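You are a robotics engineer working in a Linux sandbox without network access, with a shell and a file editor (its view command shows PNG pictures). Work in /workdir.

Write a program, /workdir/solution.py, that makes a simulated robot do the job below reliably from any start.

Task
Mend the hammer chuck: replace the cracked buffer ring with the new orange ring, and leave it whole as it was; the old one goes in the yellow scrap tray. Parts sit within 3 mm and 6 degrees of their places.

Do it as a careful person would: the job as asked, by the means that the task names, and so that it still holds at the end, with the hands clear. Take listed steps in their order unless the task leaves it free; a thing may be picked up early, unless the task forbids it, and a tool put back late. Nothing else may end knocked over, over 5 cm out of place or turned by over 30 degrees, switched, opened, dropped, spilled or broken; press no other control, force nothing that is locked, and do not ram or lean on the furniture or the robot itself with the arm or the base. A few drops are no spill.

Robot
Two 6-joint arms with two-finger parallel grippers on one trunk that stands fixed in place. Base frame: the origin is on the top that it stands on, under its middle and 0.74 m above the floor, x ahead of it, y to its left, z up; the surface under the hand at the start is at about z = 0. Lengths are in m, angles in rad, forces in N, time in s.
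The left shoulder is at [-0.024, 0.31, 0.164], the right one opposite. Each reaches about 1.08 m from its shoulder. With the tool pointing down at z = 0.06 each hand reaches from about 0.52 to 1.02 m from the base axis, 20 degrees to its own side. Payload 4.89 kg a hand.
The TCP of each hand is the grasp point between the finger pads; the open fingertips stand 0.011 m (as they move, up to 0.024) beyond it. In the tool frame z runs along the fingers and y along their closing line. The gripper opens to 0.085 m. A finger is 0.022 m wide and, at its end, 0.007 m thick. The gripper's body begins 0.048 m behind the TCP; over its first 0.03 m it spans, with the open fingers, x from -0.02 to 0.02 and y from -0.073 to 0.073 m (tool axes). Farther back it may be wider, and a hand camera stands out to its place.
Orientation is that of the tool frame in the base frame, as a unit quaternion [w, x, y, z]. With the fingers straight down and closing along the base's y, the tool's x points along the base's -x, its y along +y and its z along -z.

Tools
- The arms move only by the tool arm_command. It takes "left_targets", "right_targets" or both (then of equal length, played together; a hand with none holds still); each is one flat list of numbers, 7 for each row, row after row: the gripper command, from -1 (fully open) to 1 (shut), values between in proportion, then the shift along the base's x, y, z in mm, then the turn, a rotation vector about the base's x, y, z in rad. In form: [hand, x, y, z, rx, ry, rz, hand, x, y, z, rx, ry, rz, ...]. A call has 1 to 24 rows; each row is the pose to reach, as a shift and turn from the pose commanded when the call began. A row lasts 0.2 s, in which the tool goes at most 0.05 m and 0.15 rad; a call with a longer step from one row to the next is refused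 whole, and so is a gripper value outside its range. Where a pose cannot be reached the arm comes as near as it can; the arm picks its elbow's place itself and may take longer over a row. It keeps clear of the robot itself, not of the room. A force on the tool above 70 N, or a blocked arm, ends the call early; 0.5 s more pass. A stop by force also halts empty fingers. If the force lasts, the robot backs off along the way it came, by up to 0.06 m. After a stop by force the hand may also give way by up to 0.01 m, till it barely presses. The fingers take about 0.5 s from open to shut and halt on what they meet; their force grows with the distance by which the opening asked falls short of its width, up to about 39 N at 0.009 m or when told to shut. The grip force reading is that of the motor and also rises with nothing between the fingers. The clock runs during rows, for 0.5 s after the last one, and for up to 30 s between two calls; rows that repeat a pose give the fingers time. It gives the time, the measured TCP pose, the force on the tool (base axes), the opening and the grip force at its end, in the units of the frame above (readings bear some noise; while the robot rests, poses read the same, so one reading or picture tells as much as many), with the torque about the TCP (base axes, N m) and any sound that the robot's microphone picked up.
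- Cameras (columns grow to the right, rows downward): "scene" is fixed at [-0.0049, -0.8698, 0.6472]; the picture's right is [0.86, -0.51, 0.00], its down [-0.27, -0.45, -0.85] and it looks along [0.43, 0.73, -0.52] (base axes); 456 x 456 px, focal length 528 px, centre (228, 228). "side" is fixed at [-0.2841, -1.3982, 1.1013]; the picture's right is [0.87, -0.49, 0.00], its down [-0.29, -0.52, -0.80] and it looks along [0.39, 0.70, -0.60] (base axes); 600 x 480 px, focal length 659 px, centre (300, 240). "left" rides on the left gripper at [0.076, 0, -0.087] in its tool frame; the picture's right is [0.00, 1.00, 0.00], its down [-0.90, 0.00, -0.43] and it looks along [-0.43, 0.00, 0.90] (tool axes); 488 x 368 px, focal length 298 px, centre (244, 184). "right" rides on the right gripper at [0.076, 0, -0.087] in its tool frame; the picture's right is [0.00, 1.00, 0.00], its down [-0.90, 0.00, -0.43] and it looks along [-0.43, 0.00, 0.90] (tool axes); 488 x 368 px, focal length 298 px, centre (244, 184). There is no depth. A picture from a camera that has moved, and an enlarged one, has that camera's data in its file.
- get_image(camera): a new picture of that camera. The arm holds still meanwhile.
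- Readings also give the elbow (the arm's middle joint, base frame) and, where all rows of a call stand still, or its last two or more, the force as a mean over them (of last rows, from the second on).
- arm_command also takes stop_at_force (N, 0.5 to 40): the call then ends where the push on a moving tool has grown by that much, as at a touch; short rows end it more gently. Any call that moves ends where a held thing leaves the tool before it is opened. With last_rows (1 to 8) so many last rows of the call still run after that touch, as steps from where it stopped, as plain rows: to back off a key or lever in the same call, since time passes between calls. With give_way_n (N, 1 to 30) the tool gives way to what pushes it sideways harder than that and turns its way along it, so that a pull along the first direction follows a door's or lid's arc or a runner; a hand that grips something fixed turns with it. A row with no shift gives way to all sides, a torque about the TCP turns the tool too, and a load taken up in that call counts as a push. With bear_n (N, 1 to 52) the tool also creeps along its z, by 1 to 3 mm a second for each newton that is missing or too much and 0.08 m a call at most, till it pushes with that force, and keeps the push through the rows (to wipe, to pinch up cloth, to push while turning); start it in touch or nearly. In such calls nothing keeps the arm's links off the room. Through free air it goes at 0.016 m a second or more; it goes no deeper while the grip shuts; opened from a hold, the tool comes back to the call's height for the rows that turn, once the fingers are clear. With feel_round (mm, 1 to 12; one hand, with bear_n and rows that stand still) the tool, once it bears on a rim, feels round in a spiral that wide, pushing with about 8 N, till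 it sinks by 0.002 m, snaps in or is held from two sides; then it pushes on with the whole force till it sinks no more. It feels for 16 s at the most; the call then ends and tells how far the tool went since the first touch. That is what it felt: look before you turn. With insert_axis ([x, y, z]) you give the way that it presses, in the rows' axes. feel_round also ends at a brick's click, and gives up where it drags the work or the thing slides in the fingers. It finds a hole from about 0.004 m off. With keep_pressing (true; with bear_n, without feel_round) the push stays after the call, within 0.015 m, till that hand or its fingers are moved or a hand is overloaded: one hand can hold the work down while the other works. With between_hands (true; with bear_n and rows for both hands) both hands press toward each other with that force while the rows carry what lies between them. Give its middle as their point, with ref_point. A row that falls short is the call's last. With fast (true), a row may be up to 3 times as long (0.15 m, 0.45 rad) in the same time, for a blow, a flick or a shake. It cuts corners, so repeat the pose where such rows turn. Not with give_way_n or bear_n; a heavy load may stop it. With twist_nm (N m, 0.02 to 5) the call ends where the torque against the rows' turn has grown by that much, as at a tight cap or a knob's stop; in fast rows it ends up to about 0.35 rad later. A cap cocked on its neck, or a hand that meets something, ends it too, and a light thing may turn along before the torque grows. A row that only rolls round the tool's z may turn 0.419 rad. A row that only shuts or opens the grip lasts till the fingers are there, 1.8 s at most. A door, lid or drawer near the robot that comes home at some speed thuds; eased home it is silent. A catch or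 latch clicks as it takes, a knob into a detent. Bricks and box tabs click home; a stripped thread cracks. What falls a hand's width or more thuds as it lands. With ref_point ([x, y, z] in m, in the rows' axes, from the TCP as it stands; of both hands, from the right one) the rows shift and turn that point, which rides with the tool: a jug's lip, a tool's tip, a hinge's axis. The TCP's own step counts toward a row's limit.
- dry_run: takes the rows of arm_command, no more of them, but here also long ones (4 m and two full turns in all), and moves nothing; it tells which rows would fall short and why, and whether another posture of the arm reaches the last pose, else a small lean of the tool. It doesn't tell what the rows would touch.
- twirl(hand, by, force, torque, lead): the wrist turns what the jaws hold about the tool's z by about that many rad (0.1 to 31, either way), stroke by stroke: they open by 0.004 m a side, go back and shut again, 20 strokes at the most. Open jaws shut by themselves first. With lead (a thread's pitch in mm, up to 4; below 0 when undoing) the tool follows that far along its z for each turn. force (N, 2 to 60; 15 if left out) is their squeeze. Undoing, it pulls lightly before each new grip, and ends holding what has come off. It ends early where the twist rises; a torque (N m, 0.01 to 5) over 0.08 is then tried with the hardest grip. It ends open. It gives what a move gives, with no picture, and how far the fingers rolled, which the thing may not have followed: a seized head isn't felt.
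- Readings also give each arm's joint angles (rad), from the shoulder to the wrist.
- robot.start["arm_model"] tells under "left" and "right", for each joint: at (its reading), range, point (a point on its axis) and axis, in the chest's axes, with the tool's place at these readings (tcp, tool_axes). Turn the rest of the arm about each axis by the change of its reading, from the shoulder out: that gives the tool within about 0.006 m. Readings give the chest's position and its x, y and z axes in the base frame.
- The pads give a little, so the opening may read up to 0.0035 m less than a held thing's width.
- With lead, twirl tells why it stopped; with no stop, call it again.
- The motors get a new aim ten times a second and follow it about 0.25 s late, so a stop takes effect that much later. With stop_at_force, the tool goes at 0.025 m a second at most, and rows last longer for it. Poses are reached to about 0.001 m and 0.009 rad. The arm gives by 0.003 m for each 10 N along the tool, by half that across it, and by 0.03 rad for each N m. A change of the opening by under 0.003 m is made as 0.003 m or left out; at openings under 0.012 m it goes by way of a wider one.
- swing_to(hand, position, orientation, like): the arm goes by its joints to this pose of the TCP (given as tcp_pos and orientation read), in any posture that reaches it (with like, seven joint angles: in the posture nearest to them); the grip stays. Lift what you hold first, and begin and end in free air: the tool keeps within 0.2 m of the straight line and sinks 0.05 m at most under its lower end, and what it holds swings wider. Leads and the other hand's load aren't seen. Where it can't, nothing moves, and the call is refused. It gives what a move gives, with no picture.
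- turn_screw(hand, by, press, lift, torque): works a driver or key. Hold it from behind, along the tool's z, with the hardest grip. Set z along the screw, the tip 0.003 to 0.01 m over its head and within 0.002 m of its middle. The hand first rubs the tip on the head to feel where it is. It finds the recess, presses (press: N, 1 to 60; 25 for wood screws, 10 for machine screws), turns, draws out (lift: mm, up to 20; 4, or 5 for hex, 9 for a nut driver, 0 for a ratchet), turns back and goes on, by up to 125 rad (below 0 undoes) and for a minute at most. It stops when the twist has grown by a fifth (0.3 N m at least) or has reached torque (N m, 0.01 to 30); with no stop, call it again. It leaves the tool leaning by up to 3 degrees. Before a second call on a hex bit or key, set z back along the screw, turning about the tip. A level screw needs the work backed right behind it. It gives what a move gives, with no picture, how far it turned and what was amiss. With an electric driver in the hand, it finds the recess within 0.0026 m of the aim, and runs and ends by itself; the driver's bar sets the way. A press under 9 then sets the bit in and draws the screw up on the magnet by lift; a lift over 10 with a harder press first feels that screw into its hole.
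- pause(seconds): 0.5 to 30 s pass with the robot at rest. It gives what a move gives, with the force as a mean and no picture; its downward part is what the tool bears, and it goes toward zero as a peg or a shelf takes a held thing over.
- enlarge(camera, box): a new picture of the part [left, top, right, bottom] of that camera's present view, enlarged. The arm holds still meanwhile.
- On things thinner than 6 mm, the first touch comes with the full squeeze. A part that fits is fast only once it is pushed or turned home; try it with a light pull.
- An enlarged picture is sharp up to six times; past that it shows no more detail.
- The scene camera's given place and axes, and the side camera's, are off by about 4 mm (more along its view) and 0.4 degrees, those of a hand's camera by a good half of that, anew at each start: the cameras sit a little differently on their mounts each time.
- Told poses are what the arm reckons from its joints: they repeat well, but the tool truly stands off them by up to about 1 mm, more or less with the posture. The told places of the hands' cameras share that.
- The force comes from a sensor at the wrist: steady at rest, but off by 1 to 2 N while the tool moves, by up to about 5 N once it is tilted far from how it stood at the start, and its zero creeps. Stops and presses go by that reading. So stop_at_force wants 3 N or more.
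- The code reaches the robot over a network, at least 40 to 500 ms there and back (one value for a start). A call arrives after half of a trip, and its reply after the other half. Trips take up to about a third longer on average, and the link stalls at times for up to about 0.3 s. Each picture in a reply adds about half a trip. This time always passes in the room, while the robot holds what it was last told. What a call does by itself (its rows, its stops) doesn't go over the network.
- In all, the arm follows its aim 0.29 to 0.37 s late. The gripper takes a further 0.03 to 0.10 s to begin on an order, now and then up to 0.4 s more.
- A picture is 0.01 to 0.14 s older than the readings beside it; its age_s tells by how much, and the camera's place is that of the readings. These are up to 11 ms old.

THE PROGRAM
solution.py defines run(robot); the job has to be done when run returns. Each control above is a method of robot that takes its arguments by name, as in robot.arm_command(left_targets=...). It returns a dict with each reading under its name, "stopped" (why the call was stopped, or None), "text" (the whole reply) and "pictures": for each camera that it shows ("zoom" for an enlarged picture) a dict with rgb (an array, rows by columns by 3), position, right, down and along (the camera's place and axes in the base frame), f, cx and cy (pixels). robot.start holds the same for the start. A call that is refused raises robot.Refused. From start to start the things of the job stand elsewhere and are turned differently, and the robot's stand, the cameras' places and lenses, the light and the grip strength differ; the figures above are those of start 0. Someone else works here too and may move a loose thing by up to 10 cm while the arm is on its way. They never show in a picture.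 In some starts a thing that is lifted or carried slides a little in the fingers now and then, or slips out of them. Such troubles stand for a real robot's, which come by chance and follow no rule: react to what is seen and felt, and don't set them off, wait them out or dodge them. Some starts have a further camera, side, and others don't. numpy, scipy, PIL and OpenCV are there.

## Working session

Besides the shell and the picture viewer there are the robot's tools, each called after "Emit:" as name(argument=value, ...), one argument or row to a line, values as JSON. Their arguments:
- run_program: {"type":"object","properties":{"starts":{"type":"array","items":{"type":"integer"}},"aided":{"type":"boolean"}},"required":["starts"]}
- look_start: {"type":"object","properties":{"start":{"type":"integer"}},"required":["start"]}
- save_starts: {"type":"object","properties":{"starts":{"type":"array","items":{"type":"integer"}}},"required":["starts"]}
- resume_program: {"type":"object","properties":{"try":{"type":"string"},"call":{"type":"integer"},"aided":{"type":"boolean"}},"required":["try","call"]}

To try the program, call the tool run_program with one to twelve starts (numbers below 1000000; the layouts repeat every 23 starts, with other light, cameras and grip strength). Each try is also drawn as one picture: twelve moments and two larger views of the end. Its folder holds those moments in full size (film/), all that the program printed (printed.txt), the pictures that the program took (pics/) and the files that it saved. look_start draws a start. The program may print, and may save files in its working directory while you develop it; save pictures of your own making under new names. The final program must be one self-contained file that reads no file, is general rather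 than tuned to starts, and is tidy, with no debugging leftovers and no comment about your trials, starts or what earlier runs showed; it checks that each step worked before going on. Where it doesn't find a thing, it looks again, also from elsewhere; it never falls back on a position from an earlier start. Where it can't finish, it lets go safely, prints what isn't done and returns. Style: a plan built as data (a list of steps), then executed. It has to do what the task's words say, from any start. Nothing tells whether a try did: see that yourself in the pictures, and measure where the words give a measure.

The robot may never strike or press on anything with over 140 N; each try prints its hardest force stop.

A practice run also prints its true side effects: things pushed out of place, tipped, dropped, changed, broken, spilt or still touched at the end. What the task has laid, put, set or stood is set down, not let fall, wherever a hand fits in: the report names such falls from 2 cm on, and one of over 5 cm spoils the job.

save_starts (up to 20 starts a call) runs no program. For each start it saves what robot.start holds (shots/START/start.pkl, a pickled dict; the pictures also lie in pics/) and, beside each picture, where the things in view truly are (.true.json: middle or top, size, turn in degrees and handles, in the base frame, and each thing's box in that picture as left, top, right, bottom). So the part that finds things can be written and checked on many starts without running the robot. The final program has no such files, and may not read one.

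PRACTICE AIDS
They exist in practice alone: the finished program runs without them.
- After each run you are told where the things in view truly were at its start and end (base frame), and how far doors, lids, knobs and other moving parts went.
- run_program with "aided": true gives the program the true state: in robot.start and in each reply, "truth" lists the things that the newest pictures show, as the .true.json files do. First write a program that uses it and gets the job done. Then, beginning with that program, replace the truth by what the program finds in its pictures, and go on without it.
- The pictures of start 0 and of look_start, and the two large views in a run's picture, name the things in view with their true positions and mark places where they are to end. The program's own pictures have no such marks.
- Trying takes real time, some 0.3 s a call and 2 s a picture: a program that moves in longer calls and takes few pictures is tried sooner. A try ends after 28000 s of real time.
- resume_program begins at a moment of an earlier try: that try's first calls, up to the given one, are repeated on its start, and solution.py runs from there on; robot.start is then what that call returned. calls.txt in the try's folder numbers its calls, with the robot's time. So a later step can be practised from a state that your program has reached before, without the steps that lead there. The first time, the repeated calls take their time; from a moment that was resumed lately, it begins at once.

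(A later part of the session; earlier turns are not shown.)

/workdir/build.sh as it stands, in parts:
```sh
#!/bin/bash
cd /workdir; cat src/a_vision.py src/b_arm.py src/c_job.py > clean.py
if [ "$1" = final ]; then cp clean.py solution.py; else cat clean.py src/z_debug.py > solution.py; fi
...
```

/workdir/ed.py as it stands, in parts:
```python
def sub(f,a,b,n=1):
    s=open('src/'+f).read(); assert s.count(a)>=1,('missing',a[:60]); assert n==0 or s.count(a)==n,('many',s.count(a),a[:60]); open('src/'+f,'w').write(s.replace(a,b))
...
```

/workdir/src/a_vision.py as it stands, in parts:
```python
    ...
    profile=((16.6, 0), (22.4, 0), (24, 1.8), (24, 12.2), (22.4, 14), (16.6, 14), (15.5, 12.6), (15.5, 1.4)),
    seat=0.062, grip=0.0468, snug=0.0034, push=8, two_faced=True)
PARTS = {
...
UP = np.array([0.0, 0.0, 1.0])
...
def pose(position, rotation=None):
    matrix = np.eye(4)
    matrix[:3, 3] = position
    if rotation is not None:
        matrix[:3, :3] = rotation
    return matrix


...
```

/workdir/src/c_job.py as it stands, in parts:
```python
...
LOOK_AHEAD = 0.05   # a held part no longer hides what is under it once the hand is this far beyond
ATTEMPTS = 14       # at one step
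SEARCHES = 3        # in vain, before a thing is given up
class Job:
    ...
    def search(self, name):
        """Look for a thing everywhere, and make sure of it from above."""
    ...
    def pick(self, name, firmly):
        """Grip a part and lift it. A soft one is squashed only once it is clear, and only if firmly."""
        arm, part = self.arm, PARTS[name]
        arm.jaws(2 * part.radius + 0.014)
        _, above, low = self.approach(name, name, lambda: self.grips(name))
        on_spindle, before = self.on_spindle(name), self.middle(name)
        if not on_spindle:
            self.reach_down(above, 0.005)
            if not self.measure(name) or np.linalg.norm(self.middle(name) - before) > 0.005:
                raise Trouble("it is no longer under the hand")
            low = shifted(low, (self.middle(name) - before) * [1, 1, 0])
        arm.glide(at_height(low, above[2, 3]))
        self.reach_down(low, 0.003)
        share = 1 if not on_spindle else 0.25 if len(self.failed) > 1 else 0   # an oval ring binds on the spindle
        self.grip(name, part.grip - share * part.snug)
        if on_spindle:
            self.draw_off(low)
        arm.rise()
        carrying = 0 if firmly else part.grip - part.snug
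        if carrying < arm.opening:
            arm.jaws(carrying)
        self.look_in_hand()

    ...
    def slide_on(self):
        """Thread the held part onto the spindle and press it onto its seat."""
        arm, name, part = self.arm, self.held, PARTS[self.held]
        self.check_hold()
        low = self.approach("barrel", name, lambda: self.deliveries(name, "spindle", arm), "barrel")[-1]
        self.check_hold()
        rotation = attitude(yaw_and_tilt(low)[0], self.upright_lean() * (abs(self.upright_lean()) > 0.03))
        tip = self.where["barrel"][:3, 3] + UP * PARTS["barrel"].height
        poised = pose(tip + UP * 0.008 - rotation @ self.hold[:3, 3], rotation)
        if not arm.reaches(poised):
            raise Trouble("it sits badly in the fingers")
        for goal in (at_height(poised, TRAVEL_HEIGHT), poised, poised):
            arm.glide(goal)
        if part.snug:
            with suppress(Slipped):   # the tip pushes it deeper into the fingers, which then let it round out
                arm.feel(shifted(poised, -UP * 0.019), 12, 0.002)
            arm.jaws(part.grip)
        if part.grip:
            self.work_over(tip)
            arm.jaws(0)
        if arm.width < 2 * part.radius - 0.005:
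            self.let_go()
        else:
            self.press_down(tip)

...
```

```bash
cd /workdir && cat > tips.py <<'EOF'
import sys,glob,re
for r in sys.argv[1:]:
  for d in sorted(glob.glob(f'runs/{r}_start*')):
    L=open(d+'/log.txt').read().split('\n')
    a=[i for i,l in enumerate(L) if l.startswith("bring ['cracked")]; b=[i for i,l in enumerate(L) if l.startswith("bring ['orange")]
    if not a or not b: continue
    L=[l for l in L[a[0]:b[0]] if not l.startswith('fit')]
    for i,l in enumerate(L):
        if "'stop_at_force': 12}" in l:
            pre=[x for x in L[:i] if x.startswith('look_in_hand')][-1]
            m=re.search(r'hold \((.*?)\) lean (\S+)',pre); e=re.search(r'ERR\((.*?)\)',pre)
            out=[]
            for x in L[i+1:]:
                if x.startswith('look_in_hand'):
                    mm=re.search(r'hold \((\S+) \S+ (\S+)\) lean (\S+)',x); out.append('%s/%s'%(mm.group(2),mm.group(3)) if mm else 'gone')
                if x.startswith('slide_on'): res=x[12:32]; break
            print(d[5:],'hold',m.group(1),'ln',m.group(2),'|',re.search(r'F (\[.*?\]) (\S+ \S+)',l).group(0),'|',' '.join(out),'|',res)
EOF
python3 tips.py 032 033 039
```

```text
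032_start11 hold 0.2 0.5 24.1 ln 0.2 | F [-1.0, 0.8, 2.1] w45.1 gf3.4 | gone | TROUBLE it is not se
032_start13 hold 1.0 1.4 23.8 ln -0.4 | F [-1.1, 0.1, 2.5] w42.8 gf2.4 | gone | TROUBLE it is not se
032_start14 hold 0.1 0.3 23.0 ln -0.3 | F [-0.2, 0.2, 2.2] w44.6 gf2.5 | 18.8/-16.5 14.7/-16.2 10.4/-15.4 6.4/-15.2 | TROUBLE it does not 
032_start14 hold 0.1 0.1 23.3 ln -0.7 | F [-0.2, 0.6, 1.3] w43.6 gf3.8 | gone | TROUBLE it is not se
032_start16 hold 0.5 0.6 24.2 ln -0.8 | F [0.0, 0.5, 1.8] w44.8 gf1.8 | 22.2/5.3 23.4/4.3 | (None, 'right') 1.0s
032_start17 hold 1.2 1.1 23.5 ln -0.1 | F [1.0, -0.4, 0.9] w42.8 gf2.9 | 18.1/-7.8 22.1/-2.6 | (None, 'left') 0.9s
032_start18 hold 0.2 0.9 24.4 ln -0.6 | F [-2.3, -1.5, 2.6] w44.4 gf3.3 | 25.9/-1.7 | (None, 'left') 0.8s
032_start19 hold 0.1 -0.3 24.0 ln -0.7 | F [0.9, 2.5, 3.1] w44.4 gf3.3 | 24.5/4.5 31.0/2.7 | (None, 'right') 1.0s
032_start20 hold 0.6 -0.1 23.0 ln -0.6 | F [-0.3, 0.9, 3.5] w43.3 gf5.3 | 21.9/-4.4 18.7/-3.9 18.3/0.6 | (None, 'left') 1.2s
033_start10 hold 0.1 -0.9 23.6 ln -0.8 | F [0.3, 3.2, 4.3] w44.7 gf4.3 | 18.6/1.8 19.0/1.2 19.6/1.3 | (None, 'left') 4.1s
033_start11 hold 0.6 0.8 22.7 ln -0.3 | F [0.0, 0.0, 0.9] w42.9 gf3.4 | 18.8/0.2 20.1/-0.6 19.9/-0.6 | (None, 'right') 3.9s
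033_start15 hold 1.6 -0.0 23.6 ln -0.2 | F [0.2, -1.2, 1.4] w43.2 gf3.3 | 23.3/-6.4 23.8/-2.2 | (None, 'right') 3.2s
033_start2 hold 0.3 -0.6 23.8 ln -0.4 | F [1.2, 1.2, 3.7] w44.8 gf4.0 | 19.9/-10.5 20.9/-4.0 | (None, 'right') 3.1s
033_start21 hold 0.8 1.2 22.5 ln -0.7 | F [-0.3, 0.7, 3.0] w45.6 gf3.3 | 13.6/-10.8 13.1/-1.1 gone | TROUBLE it is not se
033_start22 hold 0.5 0.9 23.2 ln -0.5 | F [-1.2, 0.2, 1.5] w44.7 gf1.7 | gone | TROUBLE it is not se
039_start32 hold -0.2 -1.4 24.1 ln -0.6 | F [-0.7, 0.3, 2.7] w43.7 gf3.2 | 21.0/-12.6 18.5/-10.3 14.7/-9.6 16.8/-4.5 18.7/-3.1 | (None, 'left') 4.6s
039_start49 hold 0.6 -0.1 24.6 ln -1.0 | F [-2.1, -0.3, 2.3] w44.1 gf2.1 | 19.2/0.8 23.0/-1.0 | (None, 'right') 2.9s
039_start50 hold -0.5 -0.1 23.9 ln -0.8 | F [0.1, 0.0, 2.9] w44.5 gf2.1 | gone | TROUBLE it is not se
039_start51 hold 1.5 -0.3 23.2 ln -0.7 | F [0.1, 2.5, 6.3] w46.1 gf5.7 | 21.4/-15.7 15.0/-18.9 11.2/-19.0 6.7/-19.0 | TROUBLE it does not 
039_start51 hold -0.2 0.1 24.0 ln -0.2 | F [1.2, -1.5, 3.9] w45.6 gf4.9 | 19.2/-16.2 15.4/-15.6 12.4/-16.7 8.2/-16.8 | TROUBLE it does not 
039_start51 hold 0.6 0.6 22.4 ln -0.5 | F [-0.2, 2.1, 4.5] w45.1 gf4.7 | 20.4/-4.7 20.3/6.0 20.7/2.1 | (None, 'right') 3.9s
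039_start52 hold 1.0 -1.1 22.9 ln -0.2 | F [-0.4, -1.6, 2.7] w43.2 gf3.1 | gone | TROUBLE it is not se
039_start53 hold -0.1 0.6 23.8 ln -0.6 | F [-1.3, 2.6, 2.8] w44.8 gf2.9 | 20.1/-7.6 19.6/0.1 19.6/0.1 | (None, 'left') 3.4s
```

```bash
cd /workdir && cat > tips2.py <<'EOF'
import sys,glob,re,numpy as np
R=[]
for r in sys.argv[1:]:
  for d in sorted(glob.glob(f'runs/{r}_start*')):
    L=open(d+'/log.txt').read().split('\n')
    a=[i for i,l in enumerate(L) if l.startswith("bring ['cracked")]; b=[i for i,l in enumerate(L) if l.startswith("bring ['orange")]
    if not a or not b: continue
    L=[l for l in L[a[0]:b[0]] if not l.startswith('fit')]
    v=lambda s:np.array([float(x) for x in s.split()])
    for i,l in enumerate(L):
        if "'stop_at_force': 12}" in l:
            pre=[x for x in L[:i] if x.startswith('look_in_hand')][-1]
            bar=[x for x in L[:i] if x.startswith("spot ['barrel")][-1]
            yaw=float(re.search(r'yaw (\S+)',[x for x in L[:i] if x.startswith("choose")][-1]).group(1))
            if 'ERR' not in pre or 'ERR' not in bar: continue
            hold=v(re.search(r'hold \((.*?)\)',pre).group(1)); e=v(re.search(r'ERR\((.*?)\)',pre).group(1))
            eb=v(re.search(r'ERR\((.*?)\)',bar).group(1)); pb=v(re.search(r'True \((.*?)\)',bar).group(1))
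            tcp=v(re.search(r'\((.*?)\)',l).group(1)); F=np.array(eval(re.search(r'F (\[.*?\])',l).group(1)))
            X=-np.array([np.cos(yaw),np.sin(yaw),0]); Y=np.array([-np.sin(yaw),np.cos(yaw),0])
            off=(tcp-(pb-eb))@X+hold[0]-e[0]; offy=(tcp-(pb-eb))@Y+hold[1]-e[1]
            nx=[x for x in L[i+1:] if x.startswith('look_in_hand')][0]
            mm=re.search(r'hold \((\S+) \S+ (\S+)\) lean (\S+)',nx)
            ln=float(mm.group(3)) if mm else np.nan
            R.append((e[0],eb@X,(tcp-pb)@X+hold[0],off,offy,F@X,F@Y,hold[0],ln))
            print(d[5:].ljust(12),'errhand %.1f errbar %.1f  told-off %.1f true-off %.1f offy %.1f Fx %.1f Fy %.1f holdx %.1f lean %.1f'%R[-1])
R=np.array(R); print(np.nanmean(R,0).round(2),np.nanstd(R,0).round(2)); k=~np.isnan(R[:,-1]); print(np.corrcoef(R[k].T)[-1].round(2))
EOF
python3 tips2.py 032 033 039
```

```text
032_start11  errhand -2.0 errbar -1.8  told-off -0.2 true-off -0.1 offy -0.2 Fx -0.2 Fy 1.3 holdx 0.2 lean nan
032_start13  errhand 0.3 errbar 0.4  told-off -0.3 true-off -0.2 offy 0.2 Fx 0.1 Fy -1.1 holdx 1.0 lean nan
032_start14  errhand -0.2 errbar -0.2  told-off -0.0 true-off -0.0 offy -0.5 Fx -0.0 Fy 0.3 holdx 0.1 lean -16.5
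032_start14  errhand 0.4 errbar 0.2  told-off 0.6 true-off 0.5 offy -0.4 Fx -0.4 Fy 0.5 holdx 0.1 lean nan
032_start16  errhand 0.1 errbar 0.4  told-off 0.2 true-off 0.5 offy -0.1 Fx 0.0 Fy 0.5 holdx 0.5 lean 5.3
032_start17  errhand -1.3 errbar -1.7  told-off 0.1 true-off -0.3 offy 0.5 Fx -0.2 Fy -1.1 holdx 1.2 lean -7.8
032_start18  errhand 0.6 errbar -0.6  told-off 0.7 true-off -0.5 offy -0.1 Fx -0.2 Fy -2.7 holdx 0.2 lean -1.7
032_start19  errhand 0.7 errbar 0.7  told-off 0.9 true-off 0.9 offy -0.4 Fx -0.2 Fy 2.6 holdx 0.1 lean 4.5
032_start20  errhand 1.9 errbar 1.5  told-off -0.3 true-off -0.7 offy -0.7 Fx -0.3 Fy -0.9 holdx 0.6 lean -4.4
033_start10  errhand -1.2 errbar -0.7  told-off 0.2 true-off 0.7 offy 0.4 Fx 0.3 Fy -3.2 holdx 0.1 lean 1.8
033_start11  errhand 0.5 errbar -0.4  told-off -0.0 true-off -0.9 offy -0.2 Fx 0.0 Fy 0.0 holdx 0.6 lean 0.2
033_start15  errhand 0.4 errbar -0.5  told-off -0.2 true-off -1.1 offy -0.8 Fx -0.2 Fy -1.2 holdx 1.6 lean -6.4
033_start2   errhand -0.1 errbar -0.4  told-off -0.3 true-off -0.6 offy -0.6 Fx -1.2 Fy 1.2 holdx 0.3 lean -10.5
033_start21  errhand -0.1 errbar -0.4  told-off 0.1 true-off -0.2 offy -0.0 Fx 0.6 Fy -0.5 holdx 0.8 lean -10.8
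033_start22  errhand 0.4 errbar -0.3  told-off 0.1 true-off -0.6 offy 0.2 Fx 0.4 Fy 1.1 holdx 0.5 lean nan
039_start32  errhand 1.1 errbar 0.4  told-off -0.7 true-off -1.4 offy -0.1 Fx 0.8 Fy -0.1 holdx -0.2 lean -12.6
039_start49  errhand 0.3 errbar -0.2  told-off -0.1 true-off -0.6 offy 0.4 Fx 0.3 Fy -2.1 holdx 0.6 lean 0.8
039_start50  errhand 0.7 errbar 0.2  told-off -0.2 true-off -0.8 offy 0.0 Fx -0.1 Fy -0.0 holdx -0.5 lean nan
039_start51  errhand 0.8 errbar -0.1  told-off -0.1 true-off -1.0 offy -0.4 Fx -0.1 Fy 2.5 holdx 1.5 lean -15.7
039_start51  errhand -0.2 errbar -0.4  told-off -1.1 true-off -1.3 offy -0.7 Fx -1.9 Fy -0.2 holdx -0.2 lean -16.2
039_start51  errhand 1.4 errbar 0.4  told-off -0.1 true-off -1.1 offy 0.3 Fx 0.3 Fy -2.1 holdx 0.6 lean -4.7
039_start52  errhand 1.0 errbar 0.5  told-off -0.5 true-off -1.0 offy -1.3 Fx -0.9 Fy -1.4 holdx 1.0 lean nan
039_start53  errhand 1.0 errbar 0.9  told-off -0.4 true-off -0.5 offy 0.4 Fx -0.2 Fy 2.9 holdx -0.1 lean -7.6
[ 0.28 -0.1  -0.08 -0.46 -0.17 -0.14 -0.16  0.46 -6.02] [0.86 0.74 0.43 0.62 0.45 0.56 1.61 0.53 6.89]
[ 0.03  0.15  0.64  0.58  0.33  0.27 -0.25 -0.03  1.  ]
```

```bash
cd /workdir && awk '/^bring \[.stop ring., .bench/{f=1} /^bring \[.orange/{f=0} f' runs/039_start50/log.txt | grep -v "get_image\|enlarge\|^choose\|dry\|take_over" | awk '/^fit/{b[n++]=$0;next} /TROUBLE it is not seen/&&/^look/{for(i=(n>4?n-4:0);i<n;i++)print b[i]} {n=0;print}' | cut -c1-130 | sed -n '3,24p;36,62p'; sed -n '/^bring \[.cracked/,/^bring \[.orange/p' runs/039_start32/log.txt | grep -v "^fit\|get_image\|enlarge\|^choose\|dry\|take_over" | grep -B6 -A4 "TROUBLE" | cut -c1-140 | head -20
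```

```text
   #118 t202 r (291.2 -410.3 190.1) F [0.3, 0.4, -0.1] w61.9 gf0.1   
spot_on_spindle ['cracked ring'] True (291.2 -410.9 69.0) az1.00 ERR(-0.8 -0.9 0.0) tilt0 2 0.2s
   #121 t204 r (290.9 -411.4 190.1) F [0.3, 0.2, 0.1] w61.9 gf0.1   
   #122 t210 r (291.5 -410.6 81.0) F [0.2, -0.1, -0.1] w61.9 gf0.2 {'stop_at_force': 7}  
   #123 t212 r (291.2 -410.6 81.5) F [-1.2, 0.1, 1.5] w47.9 gf2.8   
   #124 t213 r (291.2 -410.6 81.5) F [-0.2, 0.2, 0.1] w47.9 gf2.3   
   #125 t218 r (290.5 -410.4 190.0) F [0.3, 0.0, -0.6] w47.1 gf0.6 {'stop_at_force': 8}  
   #126 t220 r (290.5 -410.5 189.9) F [0.2, 0.0, -0.3] w47.1 gf0.4   
   #127 t221 r (290.6 -410.5 189.7) F [0.4, 0.1, -0.3] w0.0 gf33.8  stopped in row 1 (right hand): the held thing left the tool; t
look_in_hand [] TROUBLE the fingers are empty
pick ['cracked ring'] TROUBLE the fingers are empty
   #128 t222 r (290.6 -410.5 189.8) F [0.1, 0.2, -0.8] w0.0 gf33.8   
   #129 t224 r (290.6 -410.5 189.7) F [0.2, 0.1, -0.3] w60.4 gf0.1   
spot_on_spindle ['cracked ring'] False (290.5 -410.7 177.3) az1.00 ERR(-16.5 -61.7 164.3) tilt16 1 0.5s
   #132 t230 r (291.4 -410.6 189.8) F [0.3, 0.3, 0.1] w60.4 gf0.1   
spot_on_spindle ['cracked ring'] False (290.5 -410.5 177.3) az1.00 ERR(-16.5 -61.5 164.3) tilt16 1 0.2s
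   #138 t239 r (291.4 -410.6 189.8) F [0.1, 0.4, 0.2] w60.4 gf0.0   
   #140 t243 r (307.8 -345.8 189.6) F [0.4, 0.0, -0.2] w60.4 gf0.0   
spot ['cracked ring'] True (307.1 -348.4 12.9) az0.96 ERR(0.1 0.6 -0.1) tilt16 1 1.3s
   #143 t250 r (308.4 -344.0 75.5) F [-0.4, 0.4, 0.2] w60.4 gf0.0 {'stop_at_force': 7}  
spot ['cracked ring'] True (307.6 -349.3 12.7) az0.96 ERR(0.6 -0.3 -0.3) tilt16 1 1.5s
   #146 t254 r (308.8 -346.3 74.6) F [-0.2, 0.4, -0.2] w60.4 gf0.1   
   #160 t288 r (420.9 -471.1 28.8) F [0.0, 0.6, 0.8] w28.1 gf38.1 {'stop_at_force': 4} stopped in row 21 (right hand): the force o
   #161 t289 r (420.9 -471.2 28.8) F [0.2, 0.2, -0.1] w56.2 gf0.1   
   #162 t294 r (420.9 -470.9 190.0) F [0.1, 0.0, -0.5] w56.2 gf0.2   
discard [] (None, 'right') 0.5s
spot ['tray'] True (420.7 -470.6 15.0) az1.00 ERR(-0.3 -0.6 -0.0) tilt0 1 0.4s
spot ['cracked ring'] True (419.3 -471.4 11.0) az1.00 ERR(-0.7 -0.4 0.0) tilt0 1 0.2s
bring ['cracked ring', 'tray'] (None, 'right') 11.9s
   #167 t297 r (420.9 -470.9 189.9) F [-0.1, 0.1, -0.5] w62.3 gf0.0   
   #169 t301 r (294.5 -280.8 189.9) F [0.9, 0.2, -0.1] w62.3 gf0.1   
spot ['orange ring'] True (292.3 -280.4 7.0) az1.00 ERR(-0.7 -0.4 0.0) tilt0 1 0.2s
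   #172 t307 r (292.2 -280.0 74.2) F [0.3, 0.0, 0.1] w62.3 gf0.1 {'stop_at_force': 7}  
spot ['orange ring'] True (292.9 -279.9 7.0) az1.00 ERR(-0.1 0.1 0.0) tilt0 1 0.2s
   #175 t310 r (292.3 -280.1 73.2) F [0.4, -0.1, 0.1] w62.3 gf0.1   
   #176 t314 r (293.0 -280.5 23.2) F [0.0, 0.2, 0.1] w62.3 gf0.1 {'stop_at_force': 7}  
   #177 t316 r (292.9 -280.5 23.4) F [-0.2, 0.2, 0.8] w44.5 gf1.2   
   #178 t320 r (293.1 -280.3 190.3) F [0.6, -0.2, -0.2] w43.7 gf0.1   ['heard: thud']
   #179 t322 r (293.2 -280.2 189.5) F [0.5, 0.2, -0.1] w43.7 gf0.0   
fit [] (293.9 -280.2 164.7) shape 0.06 col 0.01 az0.999 0.1s
fit [] (292.1 -279.9 166.6) shape 0.03 col 0.01 az0.997 0.1s
look_in_hand [] TROUBLE it is not seen between the fingers
pick ['orange ring'] TROUBLE it is not seen between the fingers
   #183 t326 r (293.1 -280.2 189.5) F [0.6, 0.2, -0.3] w0.0 gf31.4   
   #184 t328 r (293.1 -280.2 189.5) F [0.5, 0.0, -0.3] w60.4 gf0.1   
spot ['orange ring'] False (293.0 -279.4 173.1) az1.00 ERR(1.0 3.6 166.1) tilt0 1 1.2s
   #190 t333 r (293.1 -280.2 189.5) F [0.3, 0.1, -0.1] w60.4 gf0.0   
   #192 t336 r (293.9 -282.3 190.1) F [0.1, 0.0, 0.0] w60.4 gf0.1   
spot ['orange ring'] True (292.0 -283.9 7.0) az1.00 ERR(-0.0 -0.9 0.0) tilt0 1 0.2s
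   #149 t249 l (276.9 -335.5 73.6) F [-0.1, 0.1, -0.1] w61.9 gf0.0 {'stop_at_force': 7}  
spot ['orange ring'] True (276.6 -335.4 7.0) az1.00 ERR(-1.4 -0.4 0.0) tilt0 1 0.2s
   #152 t251 l (276.8 -335.3 73.8) F [-0.1, -0.1, -0.3] w61.9 gf0.1   
   #153 t256 l (276.1 -336.2 22.9) F [-0.3, -0.3, 0.3] w61.9 gf0.0 {'stop_at_force': 7}  
   #154 t257 l (276.2 -336.1 22.6) F [-0.4, -0.2, -0.1] w45.6 gf0.8  stopped in row 3 (left hand): the held thing left the tool; the command
   #155 t258 l (276.2 -336.3 53.2) F [-0.3, -0.3, -0.5] w43.9 gf0.1  stopped in row 4 (left hand): the held thing left the tool; the command
pick ['orange ring'] TROUBLE it slipped out of the fingers
   #156 t262 l (276.3 -336.1 190.1) F [-0.2, 0.0, -1.0] w43.9 gf0.1   
   #157 t263 l (275.7 -336.2 189.5) F [-0.4, -0.4, -0.6] w43.9 gf0.0   
   #158 t265 l (275.7 -336.2 189.4) F [-0.2, -0.2, -0.8] w0.0 gf19.6   
   #159 t267 l (275.7 -336.2 189.4) F [-0.3, -0.4, -0.8] w60.0 gf0.0   
```

```bash
cd /workdir && cat > picks.py <<'EOF'
import sys,glob,re,numpy as np
for r in sys.argv[1:]:
  for d in sorted(glob.glob(f'runs/{r}_start*')):
    L=[l for l in open(d+'/log.txt').read().split('\n') if not l.startswith('fit')]
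    out=[]
    for i,l in enumerate(L):
        m=re.match(r"pick \['(.*?)'\] (.*)",l)
        if not m: continue
        if 'TROUBLE' in l and 'under the hand' in l: continue
        j=max(k for k in range(i) if "'stop_at_force': 7}" in L[k])
        g=[re.search(r'w(\S+) gf(\S+)',x).group(2) for x in L[j+1:i] if re.match(r'\s+#\d+ t',x)]
        h=[re.search(r'hold \(\S+ \S+ (\S+)\) lean (\S+)',x) for x in L[j+1:i] if x.startswith('look_in_hand')]
        n=m.group(1)
        nxt=[x for x in L[i+1:] if re.match(r'(slide_on|set_aside|discard)',x)][:1]
        lost='TROUBLE' in l or (nxt and re.search('slipped|empty',nxt[0]))
        if n in('cracked ring','orange ring') or lost:
            out.append('%s%s[%s]%s'%('!' if lost else '',n[:2],' '.join(g[:3]),('z%s/%s'%h[0].groups() if h and h[0] else '')))
    print(d[5:],' '.join(out))
EOF
python3 picks.py 032 033 039
```

```text
032_start11 !st[23.3 24.0] cr[1.4 0.4 21.3]z21.5/1.6 or[2.6 1.9 2.2]z24.1/0.0Traceback (most recent call last):
  File "/workdir/picks.py", line 10, in <module>
    j=max(k for k in range(i) if "'stop_at_force': 7}" in L[k])
ValueError: max() iterable argument is empty
```

```bash
cd /workdir && sed -i "s/j=max(k for k in range(i) if \"'stop_at_force': 7}\" in L\[k\])/j=max([k for k in range(i) if \"'stop_at_force': 7}\" in L[k]] or [0])\n        if not j: continue/" picks.py && python3 picks.py 032 033 039
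```

```text
032_start11 !st[23.3 24.0] cr[1.4 0.4 21.3]z21.5/1.6 or[2.6 1.9 2.2]z24.1/0.0
032_start13 cr[2.2 1.1 1.0]z26.8/-1.4 or[2.6 2.1 1.9]z23.9/-8.6 or[2.4 2.5 2.6]z23.8/-0.3
032_start14 cr[1.9 0.7 0.2]z28.6/4.5 or[2.2 1.9]z23.3/-0.4 or[2.9 2.7]z23.4/-0.6
032_start16 cr[1.6 0.4 1.1]z28.8/-2.0 or[1.7 1.8 1.3]z24.6/8.2 or[2.3 2.5]z23.6/-0.9
032_start17 cr[1.4 1.5 29.7]z30.1/-1.8 or[3.4 2.6 3.6]z23.3/-0.2
032_start18 cr[3.8 1.6 2.7]z30.6/-3.8 or[1.9 1.5 1.8]z24.4/-0.1
032_start19 cr[2.7 1.3 33.6]z25.7/-2.5 or[2.1 2.2 2.2]z23.8/-0.8
032_start20 cr[3.4 0.6 41.8]z22.3/0.4 or[3.3 3.2]z23.2/-0.8 !du[0.1 0.1]
033_start10 cr[3.5 0.3 0.5]z26.4/0.8 or[2.4 2.0]z23.3/-1.0
033_start11 cr[1.1 1.0 0.2]z23.6/-1.6 or[3.7 2.9]z22.7/-0.3
033_start15 cr[2.3 0.4 0.3]z26.5/-0.6 or[3.3 2.7]z23.0/-0.1
033_start2 !st[35.2 28.2] cr[3.3 0.5 33.7]z28.6/-2.5 or[1.9 2.1]z24.0/-0.2
033_start21 cr[1.6 0.1 0.9]z27.8/2.4 !or[1.2 0.1] or[1.7 1.8]z22.9/-0.9 !st[18.1 0.0]
033_start22 cr[1.0 0.9 19.8]z27.0/0.4 or[2.2 1.9]z23.3/-0.3
039_start32 cr[2.1 2.1 0.9]z26.8/-1.9 !or[0.8 0.1] or[2.7 2.8]z24.2/-0.5
039_start49 cr[1.9 1.1 35.0]z27.7/0.4 or[2.4 2.0]z25.1/-0.6
039_start50 !cr[2.8 2.3 0.6] cr[4.3 2.3 2.0]z23.3/-2.3 !or[1.2 0.1 0.0] or[2.1 1.8 1.6]z24.1/8.3 or[1.6 1.7]z23.6/-0.7
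039_start51 cr[1.2 1.7 28.7]z23.8/-5.1 or[2.7 2.2 2.0]z25.3/17.0 or[2.3 1.9 1.3]z23.3/-0.8 or[6.4 0.6 0.8]z28.7/-15.4 or[2.4 1.6]z24.2/-0.4 or[5.2 0.8 2.1]z27.7/17.4 or[1.7 1.9 2.0]z22.4/-0.4
039_start52 cr[2.6 2.8 1.2]z25.5/1.7 or[2.5 2.5]z23.0/-0.2
039_start53 cr[1.5 1.4 1.0]z25.6/-2.0 or[1.6 1.5 1.4]z23.2/-0.6
```

```bash
cd /workdir && cat > e5.py <<'EOF'
from ed import *
sub('a_vision.py',"snug=0.0034","snug=0.0044")
sub('c_job.py',"0.25 if len(self.failed) > 1","0.2 if len(self.failed) > 1")
sub('c_job.py',"ATTEMPTS = 14 ","ATTEMPTS = 20 ")
sub('c_job.py',"ATTEMPTS = 20 ","OVAL_AIM = 0.0006   # a squashed ring goes on most level when it is aimed this far to the camera's side\nATTEMPTS = 20 ")
sub('c_job.py',"        poised = pose(tip + UP * 0.008 - rotation @ self.hold[:3, 3], rotation)\n",
"        foot = self.hold[:3, 3] - [OVAL_AIM if part.snug else 0, 0, 0]\n        poised = pose(tip + UP * 0.008 - rotation @ foot, rotation)\n")
EOF
python3 e5.py; ./build.sh
```

```text
1436 solution.py
```

Emit:
run_program(
  starts=[51,54,55,56,57,58,59,60],
  aided=true,
)

```text
start 51: the program ran to its end; ended at 602 s after 358 calls; force stops 0; side effects: none; picture: runs/040_start51/film.png
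truly, at the start (base frame, m): hammer nose barrel middle [0.429, -0.356, 0.064], turned -142.0 degrees; orange ring middle [0.261, -0.429, 0.007], turned 131.0 degrees; grey grip sleeve middle [0.429, -0.356, 0.083], turned -142.0 degrees; black dust cap middle [0.429, -0.356, 0.12], turned -142.0 degrees; scrap tray top [0.471, -0.52, 0.004], turned -90.0 degrees; grey terminal block middle [0.491, 0.065, 0.015], turned -90.0 degrees; cordless drill leaflet middle [0.637, 0.195, 0.133], turned -90.0 degrees; upper drill shell middle [0.392, -0.032, 0.012], turned -90.0 degrees; green control board middle [0.491, 0.125, 0.016], turned -90.0 degrees; blue capacitor middle [0.491, 0.18, 0.015], turned -90.0 degrees; yellow scrap tray middle [0.471, -0.52, 0.015], turned -90.0 degrees; hammer chuck leaflet middle [0.643, -0.387, 0.133], turned -89.0 degrees; lower drill shell middle [0.337, 0.166, 0.018], turned -90.0 degrees; gearbox end cover middle [0.503, -0.75, 0.008], turned -90.0 degrees; short bronze ring gear middle [0.416, -0.75, 0.007], turned -90.0 degrees; drill motor middle [0.494, 0.26, 0.018], turned -90.0 degrees
truly, at the end (base frame, m): hammer nose barrel middle [0.429, -0.356, 0.064], turned -142.0 degrees; orange ring middle [0.429, -0.356, 0.069], turned 126.0 degrees; grey grip sleeve middle [0.429, -0.357, 0.083], turned -142.0 degrees; black dust cap middle [0.429, -0.356, 0.12], turned -143.0 degrees; cracked buffer ring middle [0.472, -0.52, 0.011], turned 172.0 degrees; scrap tray top [0.472, -0.52, 0.004], turned -90.0 degrees; hammer chuck leaflet middle [0.643, -0.387, 0.133], turned -89.0 degrees; drill motor middle [0.494, 0.26, 0.018], turned -90.0 degrees; cordless drill leaflet middle [0.637, 0.195, 0.133], turned -90.0 degrees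; blue capacitor middle [0.491, 0.18, 0.015], turned -90.0 degrees; yellow scrap tray middle [0.472, -0.52, 0.015], turned -90.0 degrees; lower drill shell middle [0.337, 0.166, 0.018], turned -90.0 degrees; green control board middle [0.491, 0.125, 0.016], turned -90.0 degrees; grey terminal block middle [0.491, 0.065, 0.015], turned -90.0 degrees; trigger switch middle [0.251, 0.388, 0.016], turned -90.0 degrees; drill battery middle [0.259, 0.015, 0.024], turned -90.0 degrees
orange ring: it sits badly in the fingers
orange ring: it is not seen between the fingers
stop ring: it slipped out of the fingers
stop ring: it is no longer under the hand
The chuck is mended and the cracked ring lies in the scrap tray.
calls 358 clock 601.4 cpu 50

start 54: the program ran to its end; ended at 640 s after 422 calls; force stops 0; side effects: none; picture: runs/040_start54/film.png
truly, at the start (base frame, m): hammer nose barrel middle [0.395, -0.346, 0.064], turned -68.0 degrees; orange ring middle [0.366, -0.535, 0.007], turned 162.0 degrees; grey grip sleeve middle [0.395, -0.346, 0.083], turned -68.0 degrees; black dust cap middle [0.395, -0.346, 0.12], turned -68.0 degrees; scrap tray top [0.214, -0.406, 0.004], turned -9.0 degrees; hammer chuck leaflet middle [0.581, -0.395, 0.133], turned -88.0 degrees; cordless drill leaflet middle [0.587, 0.195, 0.133], turned -90.0 degrees; grey terminal block middle [0.441, 0.065, 0.015], turned -90.0 degrees; upper drill shell middle [0.342, -0.032, 0.012], turned -90.0 degrees; green control board middle [0.441, 0.125, 0.016], turned -90.0 degrees; blue capacitor middle [0.441, 0.18, 0.015], turned -90.0 degrees; lower drill shell middle [0.287, 0.166, 0.018], turned -90.0 degrees; drill motor middle [0.444, 0.26, 0.018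], turned -90.0 degrees
truly, at the end (base frame, m): hammer nose barrel middle [0.395, -0.346, 0.064], turned -68.0 degrees; orange ring middle [0.395, -0.346, 0.069], turned 164.0 degrees; bronze stop ring middle [0.395, -0.346, 0.081], turned -69.0 degrees; grey grip sleeve middle [0.395, -0.346, 0.083], turned -68.0 degrees; black dust cap middle [0.395, -0.346, 0.12], turned -68.0 degrees; cracked buffer ring middle [0.214, -0.406, 0.011], turned -61.0 degrees; scrap tray top [0.214, -0.406, 0.004], turned -9.0 degrees; hammer chuck leaflet middle [0.581, -0.395, 0.133], turned -88.0 degrees; cordless drill leaflet middle [0.587, 0.195, 0.133], turned -90.0 degrees; drill motor middle [0.444, 0.26, 0.018], turned -90.0 degrees; blue capacitor middle [0.441, 0.18, 0.015], turned -90.0 degrees; green control board middle [0.441, 0.125, 0.016], turned -90.0 degrees; yellow scrap tray middle [0.214, -0.406, 0.015], turned -9.0 degrees; lower drill shell middle [0.287, 0.166, 0.018], turned -90.0 degrees; grey terminal block middle [0.441, 0.065, 0.015], turned -90.0 degrees; upper drill shell middle [0.342, -0.032, 0.012], turned -90.0 degrees
cracked ring: neither hand can get to the tray
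orange ring: the orange ring is not where it was
orange ring: it is not seen between the fingers
grip sleeve: it is no longer under the hand
grip sleeve: the barrel is not where it was
The chuck is mended and the cracked ring lies in the scrap tray.
calls 422 clock 639.6 cpu 85

start 55: the program ran to its end; ended at 646 s after 376 calls; force stops 0; side effects: none; picture: runs/040_start55/film.png
truly, at the start (base frame, m): hammer nose barrel middle [0.402, -0.203, 0.064], turned -131.0 degrees; orange ring middle [0.278, -0.335, 0.007], turned -141.0 degrees; grey grip sleeve middle [0.402, -0.203, 0.083], turned -131.0 degrees; black dust cap middle [0.402, -0.203, 0.12], turned -131.0 degrees; scrap tray top [0.471, -0.37, 0.004], turned -90.0 degrees; short bronze ring gear middle [0.416, -0.6, 0.007], turned -90.0 degrees; gearbox end cover middle [0.503, -0.6, 0.008], turned -90.0 degrees; large ball bearing middle [0.426, -0.73, 0.005], turned -90.0 degrees; gearbox housing middle [0.336, -0.72, 0.038], turned -90.0 degrees; tall black ring gear middle [0.326, -0.6, 0.01], turned -90.0 degrees; mixer gearbox leaflet middle [0.648, -0.845, 0.133], turned -90.0 degrees; upper drill shell middle [0.392, 0.118, 0.012], turned -90.0 degrees; yellow scrap tray middle [0.471, -0.37, 0.015], turned -90.0 degrees; output carrier middle [0.496, -0.962, 0.034], turned -90.0 degrees; hammer chuck leaflet middle [0.644, -0.255, 0.133], turned -90.0 degrees; grey terminal block middle [0.491, 0.215, 0.015], turned -90.0 degrees
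truly, at the end (base frame, m): hammer nose barrel middle [0.403, -0.203, 0.064], turned -131.0 degrees; orange ring middle [0.403, -0.204, 0.069], turned -142.0 degrees; grey grip sleeve middle [0.403, -0.203, 0.083], turned -130.0 degrees; black dust cap middle [0.403, -0.203, 0.12], turned -130.0 degrees; cracked buffer ring middle [0.473, -0.372, 0.011], turned 36.0 degrees; scrap tray top [0.471, -0.37, 0.004], turned -90.0 degrees; hammer chuck leaflet middle [0.644, -0.255, 0.133], turned -90.0 degrees; yellow scrap tray middle [0.471, -0.37, 0.015], turned -90.0 degrees; upper drill shell middle [0.392, 0.118, 0.012], turned -90.0 degrees
orange ring: it sits badly in the fingers
The chuck is mended and the cracked ring lies in the scrap tray.
calls 376 clock 646.0 cpu 52

start 56: the program ran to its end; ended at 493 s after 340 calls; force stops 0; side effects: none; picture: runs/040_start56/film.png
truly, at the start (base frame, m): hammer nose barrel middle [0.344, -0.194, 0.064], turned -94.0 degrees; orange ring middle [0.275, -0.386, 0.007], turned -121.0 degrees; grey grip sleeve middle [0.344, -0.194, 0.083], turned -94.0 degrees; black dust cap middle [0.344, -0.194, 0.12], turned -94.0 degrees; scrap tray top [0.471, -0.37, 0.004], turned -90.0 degrees; hammer chuck leaflet middle [0.644, -0.2, 0.133], turned -90.0 degrees; tall black ring gear middle [0.326, -0.6, 0.01], turned -90.0 degrees; short bronze ring gear middle [0.416, -0.6, 0.007], turned -90.0 degrees; yellow scrap tray middle [0.471, -0.37, 0.015], turned -90.0 degrees; upper drill shell middle [0.392, 0.118, 0.012], turned -90.0 degrees; gearbox end cover middle [0.503, -0.6, 0.008], turned -90.0 degrees; gearbox housing middle [0.336, -0.72, 0.038], turned -90.0 degrees;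 large ball bearing middle [0.426, -0.73, 0.005], turned -90.0 degrees
truly, at the end (base frame, m): hammer nose barrel middle [0.344, -0.194, 0.064], turned -95.0 degrees; orange ring middle [0.344, -0.195, 0.069], turned -127.0 degrees; grey grip sleeve middle [0.344, -0.195, 0.083], turned -99.0 degrees; black dust cap middle [0.344, -0.194, 0.12], turned -97.0 degrees; cracked buffer ring middle [0.466, -0.368, 0.011], turned 24.0 degrees; scrap tray top [0.471, -0.37, 0.004], turned -90.0 degrees; hammer chuck leaflet middle [0.644, -0.2, 0.133], turned -90.0 degrees; yellow scrap tray middle [0.471, -0.37, 0.015], turned -90.0 degrees; upper drill shell middle [0.392, 0.118, 0.012], turned -90.0 degrees
dust cap: it slipped out of the fingers
stop ring: it slipped out of the fingers
stop ring: it slipped out of the fingers
grip sleeve: it sits badly in the fingers
The chuck is mended and the cracked ring lies in the scrap tray.
calls 340 clock 492.7 cpu 69

start 57: the program ran to its end; ended at 530 s after 297 calls; force stops 0; side effects: none; picture: runs/040_start57/film.png
truly, at the start (base frame, m): hammer nose barrel middle [0.299, -0.196, 0.064], turned -88.0 degrees; orange ring middle [0.446, -0.367, 0.007], turned -72.0 degrees; grey grip sleeve middle [0.299, -0.196, 0.083], turned -88.0 degrees; black dust cap middle [0.299, -0.196, 0.12], turned -88.0 degrees; scrap tray top [0.447, -0.256, 0.004], turned 156.0 degrees; short bronze ring gear middle [0.416, -0.6, 0.007], turned -90.0 degrees; gearbox end cover middle [0.503, -0.6, 0.008], turned -90.0 degrees; upper drill shell middle [0.392, 0.118, 0.012], turned -90.0 degrees; tall black ring gear middle [0.326, -0.6, 0.01], turned -90.0 degrees; large ball bearing middle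 [0.426, -0.73, 0.005], turned -90.0 degrees; gearbox housing middle [0.336, -0.72, 0.038], turned -90.0 degrees; drill battery middle [0.259, 0.165, 0.024], turned -90.0 degrees; hammer chuck leaflet middle [0.635, -0.216, 0.133], turned -90.0 degrees; grey terminal block middle [0.491, 0.215, 0.015], turned -90.0 degrees; mixer gearbox leaflet middle [0.648, -0.845, 0.133], turned -90.0 degrees; yellow scrap tray middle [0.447, -0.256, 0.015], turned 156.0 degrees
truly, at the end (base frame, m): hammer nose barrel middle [0.299, -0.196, 0.064], turned -88.0 degrees; orange ring middle [0.298, -0.196, 0.069], turned -70.0 degrees; grey grip sleeve middle [0.299, -0.196, 0.083], turned -88.0 degrees; black dust cap middle [0.299, -0.196, 0.12], turned -88.0 degrees; cracked buffer ring middle [0.447, -0.256, 0.011], turned -142.0 degrees; scrap tray top [0.447, -0.256, 0.004], turned 156.0 degrees; green control board middle [0.491, 0.275, 0.016], turned -90.0 degrees; grey terminal block middle [0.491, 0.215, 0.015], turned -90.0 degrees; lower drill shell middle [0.337, 0.316, 0.018], turned -90.0 degrees; yellow scrap tray middle [0.447, -0.256, 0.015], turned 156.0 degrees; cordless drill leaflet middle [0.637, 0.345, 0.133], turned -90.0 degrees; blue capacitor middle [0.491, 0.33, 0.015], turned -90.0 degrees; upper drill shell middle [0.392, 0.118, 0.012], turned -90.0 degrees; drill battery middle [0.259, 0.165, 0.024], turned -90.0 degrees; drill motor middle [0.494, 0.41, 0.018], turned -90.0 degrees; hammer chuck leaflet middle [0.635, -0.216, 0.133], turned -90.0 degrees
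The chuck is mended and the cracked ring lies in the scrap tray.
calls 297 clock 530.1 cpu 37

start 58: the program ran to its end; ended at 563 s after 325 calls; force stops 0; side effects: none; picture: runs/040_start58/film.png
truly, at the start (base frame, m): hammer nose barrel middle [0.361, -0.224, 0.064], turned -101.0 degrees; orange ring middle [0.186, -0.331, 0.007], turned 62.0 degrees; grey grip sleeve middle [0.361, -0.224, 0.083], turned -101.0 degrees; black dust cap middle [0.361, -0.224, 0.12], turned -101.0 degrees; scrap tray top [0.471, -0.37, 0.004], turned -90.0 degrees; gearbox end cover middle [0.503, -0.6, 0.008], turned -90.0 degrees; short bronze ring gear middle [0.416, -0.6, 0.007], turned -90.0 degrees; upper drill shell middle [0.392, 0.118, 0.012], turned -90.0 degrees; yellow scrap tray middle [0.471, -0.37, 0.015], turned -90.0 degrees; tall black ring gear middle [0.326, -0.6, 0.01], turned -90.0 degrees; large ball bearing middle [0.426, -0.73, 0.005], turned -90.0 degrees; drill battery middle [0.259, 0.165, 0.024], turned -90.0 degrees; hammer chuck leaflet middle [0.634, -0.233, 0.133], turned -90.0 degrees; gearbox housing middle [0.336, -0.72, 0.038], turned -90.0 degrees; grey terminal block middle [0.491, 0.215, 0.015], turned -90.0 degrees; mixer gearbox leaflet middle [0.648, -0.845, 0.133], turned -90.0 degrees
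truly, at the end (base frame, m): hammer nose barrel middle [0.36, -0.224, 0.064], turned -101.0 degrees; orange ring middle [0.36, -0.225, 0.069], turned 62.0 degrees; grey grip sleeve middle [0.36, -0.225, 0.083], turned -101.0 degrees; black dust cap middle [0.36, -0.224, 0.12], turned -99.0 degrees; cracked buffer ring middle [0.472, -0.371, 0.011], turned 142.0 degrees; scrap tray top [0.471, -0.37, 0.004], turned -90.0 degrees; green control board middle [0.491, 0.275, 0.016], turned -90.0 degrees; grey terminal block middle [0.491, 0.215, 0.015], turned -90.0 degrees; lower drill shell middle [0.337, 0.316, 0.018], turned -90.0 degrees; cordless drill leaflet middle [0.637, 0.345, 0.133], turned -90.0 degrees; blue capacitor middle [0.491, 0.33, 0.015], turned -90.0 degrees; hammer chuck leaflet middle [0.634, -0.233, 0.133], turned -90.0 degrees; upper drill shell middle [0.392, 0.118, 0.012], turned -90.0 degrees; yellow scrap tray middle [0.471, -0.37, 0.015], turned -90.0 degrees; drill battery middle [0.259, 0.165, 0.024], turned -90.0 degrees; drill motor middle [0.494, 0.41, 0.018], turned -90.0 degrees
orange ring: it sits badly in the fingers
orange ring: it is not seen between the fingers
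The chuck is mended and the cracked ring lies in the scrap tray.
calls 325 clock 562.7 cpu 51

start 59: the program ran to its end; ended at 545 s after 337 calls; force stops 0; side effects: none; picture: runs/040_start59/film.png
truly, at the start (base frame, m): hammer nose barrel middle [0.377, -0.146, 0.064], turned -107.0 degrees; orange ring middle [0.199, -0.407, 0.007], turned -154.0 degrees; grey grip sleeve middle [0.377, -0.146, 0.083], turned -107.0 degrees; black dust cap middle [0.377, -0.146, 0.12], turned -107.0 degrees; scrap tray top [0.375, -0.33, 0.004], turned 31.0 degrees; hammer chuck leaflet middle [0.598, -0.246, 0.133], turned -85.0 degrees; short bronze ring gear middle [0.416, -0.6, 0.007], turned -90.0 degrees; upper drill shell middle [0.392, 0.118, 0.012], turned -90.0 degrees; gearbox end cover middle [0.503, -0.6, 0.008], turned -90.0 degrees; tall black ring gear middle [0.326, -0.6, 0.01], turned -90.0 degrees; grey terminal block middle [0.491, 0.215, 0.015], turned -90.0 degrees; gearbox housing middle [0.336, -0.72, 0.038], turned -90.0 degrees; large ball bearing middle [0.426, -0.73, 0.005], turned -90.0 degrees; green control board middle [0.491, 0.275, 0.016], turned -90.0 degrees; cordless drill leaflet middle [0.637, 0.345, 0.133], turned -90.0 degrees
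truly, at the end (base frame, m): hammer nose barrel middle [0.378, -0.146, 0.064], turned -107.0 degrees; orange ring middle [0.377, -0.146, 0.069], turned -157.0 degrees; grey grip sleeve middle [0.377, -0.146, 0.083], turned -108.0 degrees; black dust cap middle [0.378, -0.146, 0.12], turned -107.0 degrees; cracked buffer ring middle [0.375, -0.329, 0.011], turned 164.0 degrees; scrap tray top [0.375, -0.33, 0.004], turned 31.0 degrees; hammer chuck leaflet middle [0.598, -0.246, 0.133], turned -85.0 degrees; yellow scrap tray middle [0.375, -0.33, 0.015], turned 31.0 degrees; upper drill shell middle [0.392, 0.118, 0.012], turned -90.0 degrees
orange ring: it sits badly in the fingers
The chuck is mended and the cracked ring lies in the scrap tray.
calls 337 clock 544.9 cpu 42

start 60: the program ran to its end; ended at 502 s after 302 calls; force stops 0; side effects: none; picture: runs/040_start60/film.png
truly, at the start (base frame, m): hammer nose barrel middle [0.401, -0.287, 0.064], turned -151.0 degrees; orange ring middle [0.352, -0.454, 0.007], turned 36.0 degrees; grey grip sleeve middle [0.401, -0.287, 0.083], turned -151.0 degrees; black dust cap middle [0.401, -0.287, 0.12], turned -151.0 degrees; scrap tray top [0.471, -0.47, 0.004], turned -90.0 degrees; yellow scrap tray middle [0.471, -0.47, 0.015], turned -90.0 degrees; upper drill shell middle [0.392, 0.018, 0.012], turned -90.0 degrees; gearbox end cover middle [0.503, -0.7, 0.008], turned -90.0 degrees; short bronze ring gear middle [0.416, -0.7, 0.007], turned -90.0 degrees; drill battery middle [0.259, 0.065, 0.024], turned -90.0 degrees; grey terminal block middle [0.491, 0.115, 0.015], turned -90.0 degrees; tall black ring gear middle [0.326, -0.7, 0.01], turned -90.0 degrees; hammer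 chuck leaflet middle [0.635, -0.259, 0.133], turned -91.0 degrees; green control board middle [0.491, 0.175, 0.016], turned -90.0 degrees; lower drill shell middle [0.337, 0.216, 0.018], turned -90.0 degrees; large ball bearing middle [0.426, -0.83, 0.005], turned -90.0 degrees
truly, at the end (base frame, m): hammer nose barrel middle [0.402, -0.286, 0.064], turned -151.0 degrees; orange ring middle [0.402, -0.286, 0.069], turned 37.0 degrees; grey grip sleeve middle [0.402, -0.286, 0.083], turned -151.0 degrees; black dust cap middle [0.402, -0.286, 0.12], turned -151.0 degrees; cracked buffer ring middle [0.469, -0.471, 0.011], turned 118.0 degrees; scrap tray top [0.471, -0.47, 0.004], turned -90.0 degrees; hammer chuck leaflet middle [0.635, -0.259, 0.133], turned -91.0 degrees; cordless drill leaflet middle [0.637, 0.245, 0.133], turned -90.0 degrees; blue capacitor middle [0.491, 0.23, 0.015], turned -90.0 degrees; lower drill shell middle [0.337, 0.216, 0.018], turned -90.0 degrees; drill motor middle [0.494, 0.31, 0.018], turned -90.0 degrees; green control board middle [0.491, 0.175, 0.016], turned -90.0 degrees; grey terminal block middle [0.491, 0.115, 0.015], turned -90.0 degrees; yellow scrap tray middle [0.471, -0.47, 0.015], turned -90.0 degrees; drill battery middle [0.259, 0.065, 0.024], turned -90.0 degrees; upper drill shell middle [0.392, 0.018, 0.012], turned -90.0 degrees
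orange ring: it is not seen between the fingers
The chuck is mended and the cracked ring lies in the scrap tray.
calls 302 clock 501.9 cpu 44
```

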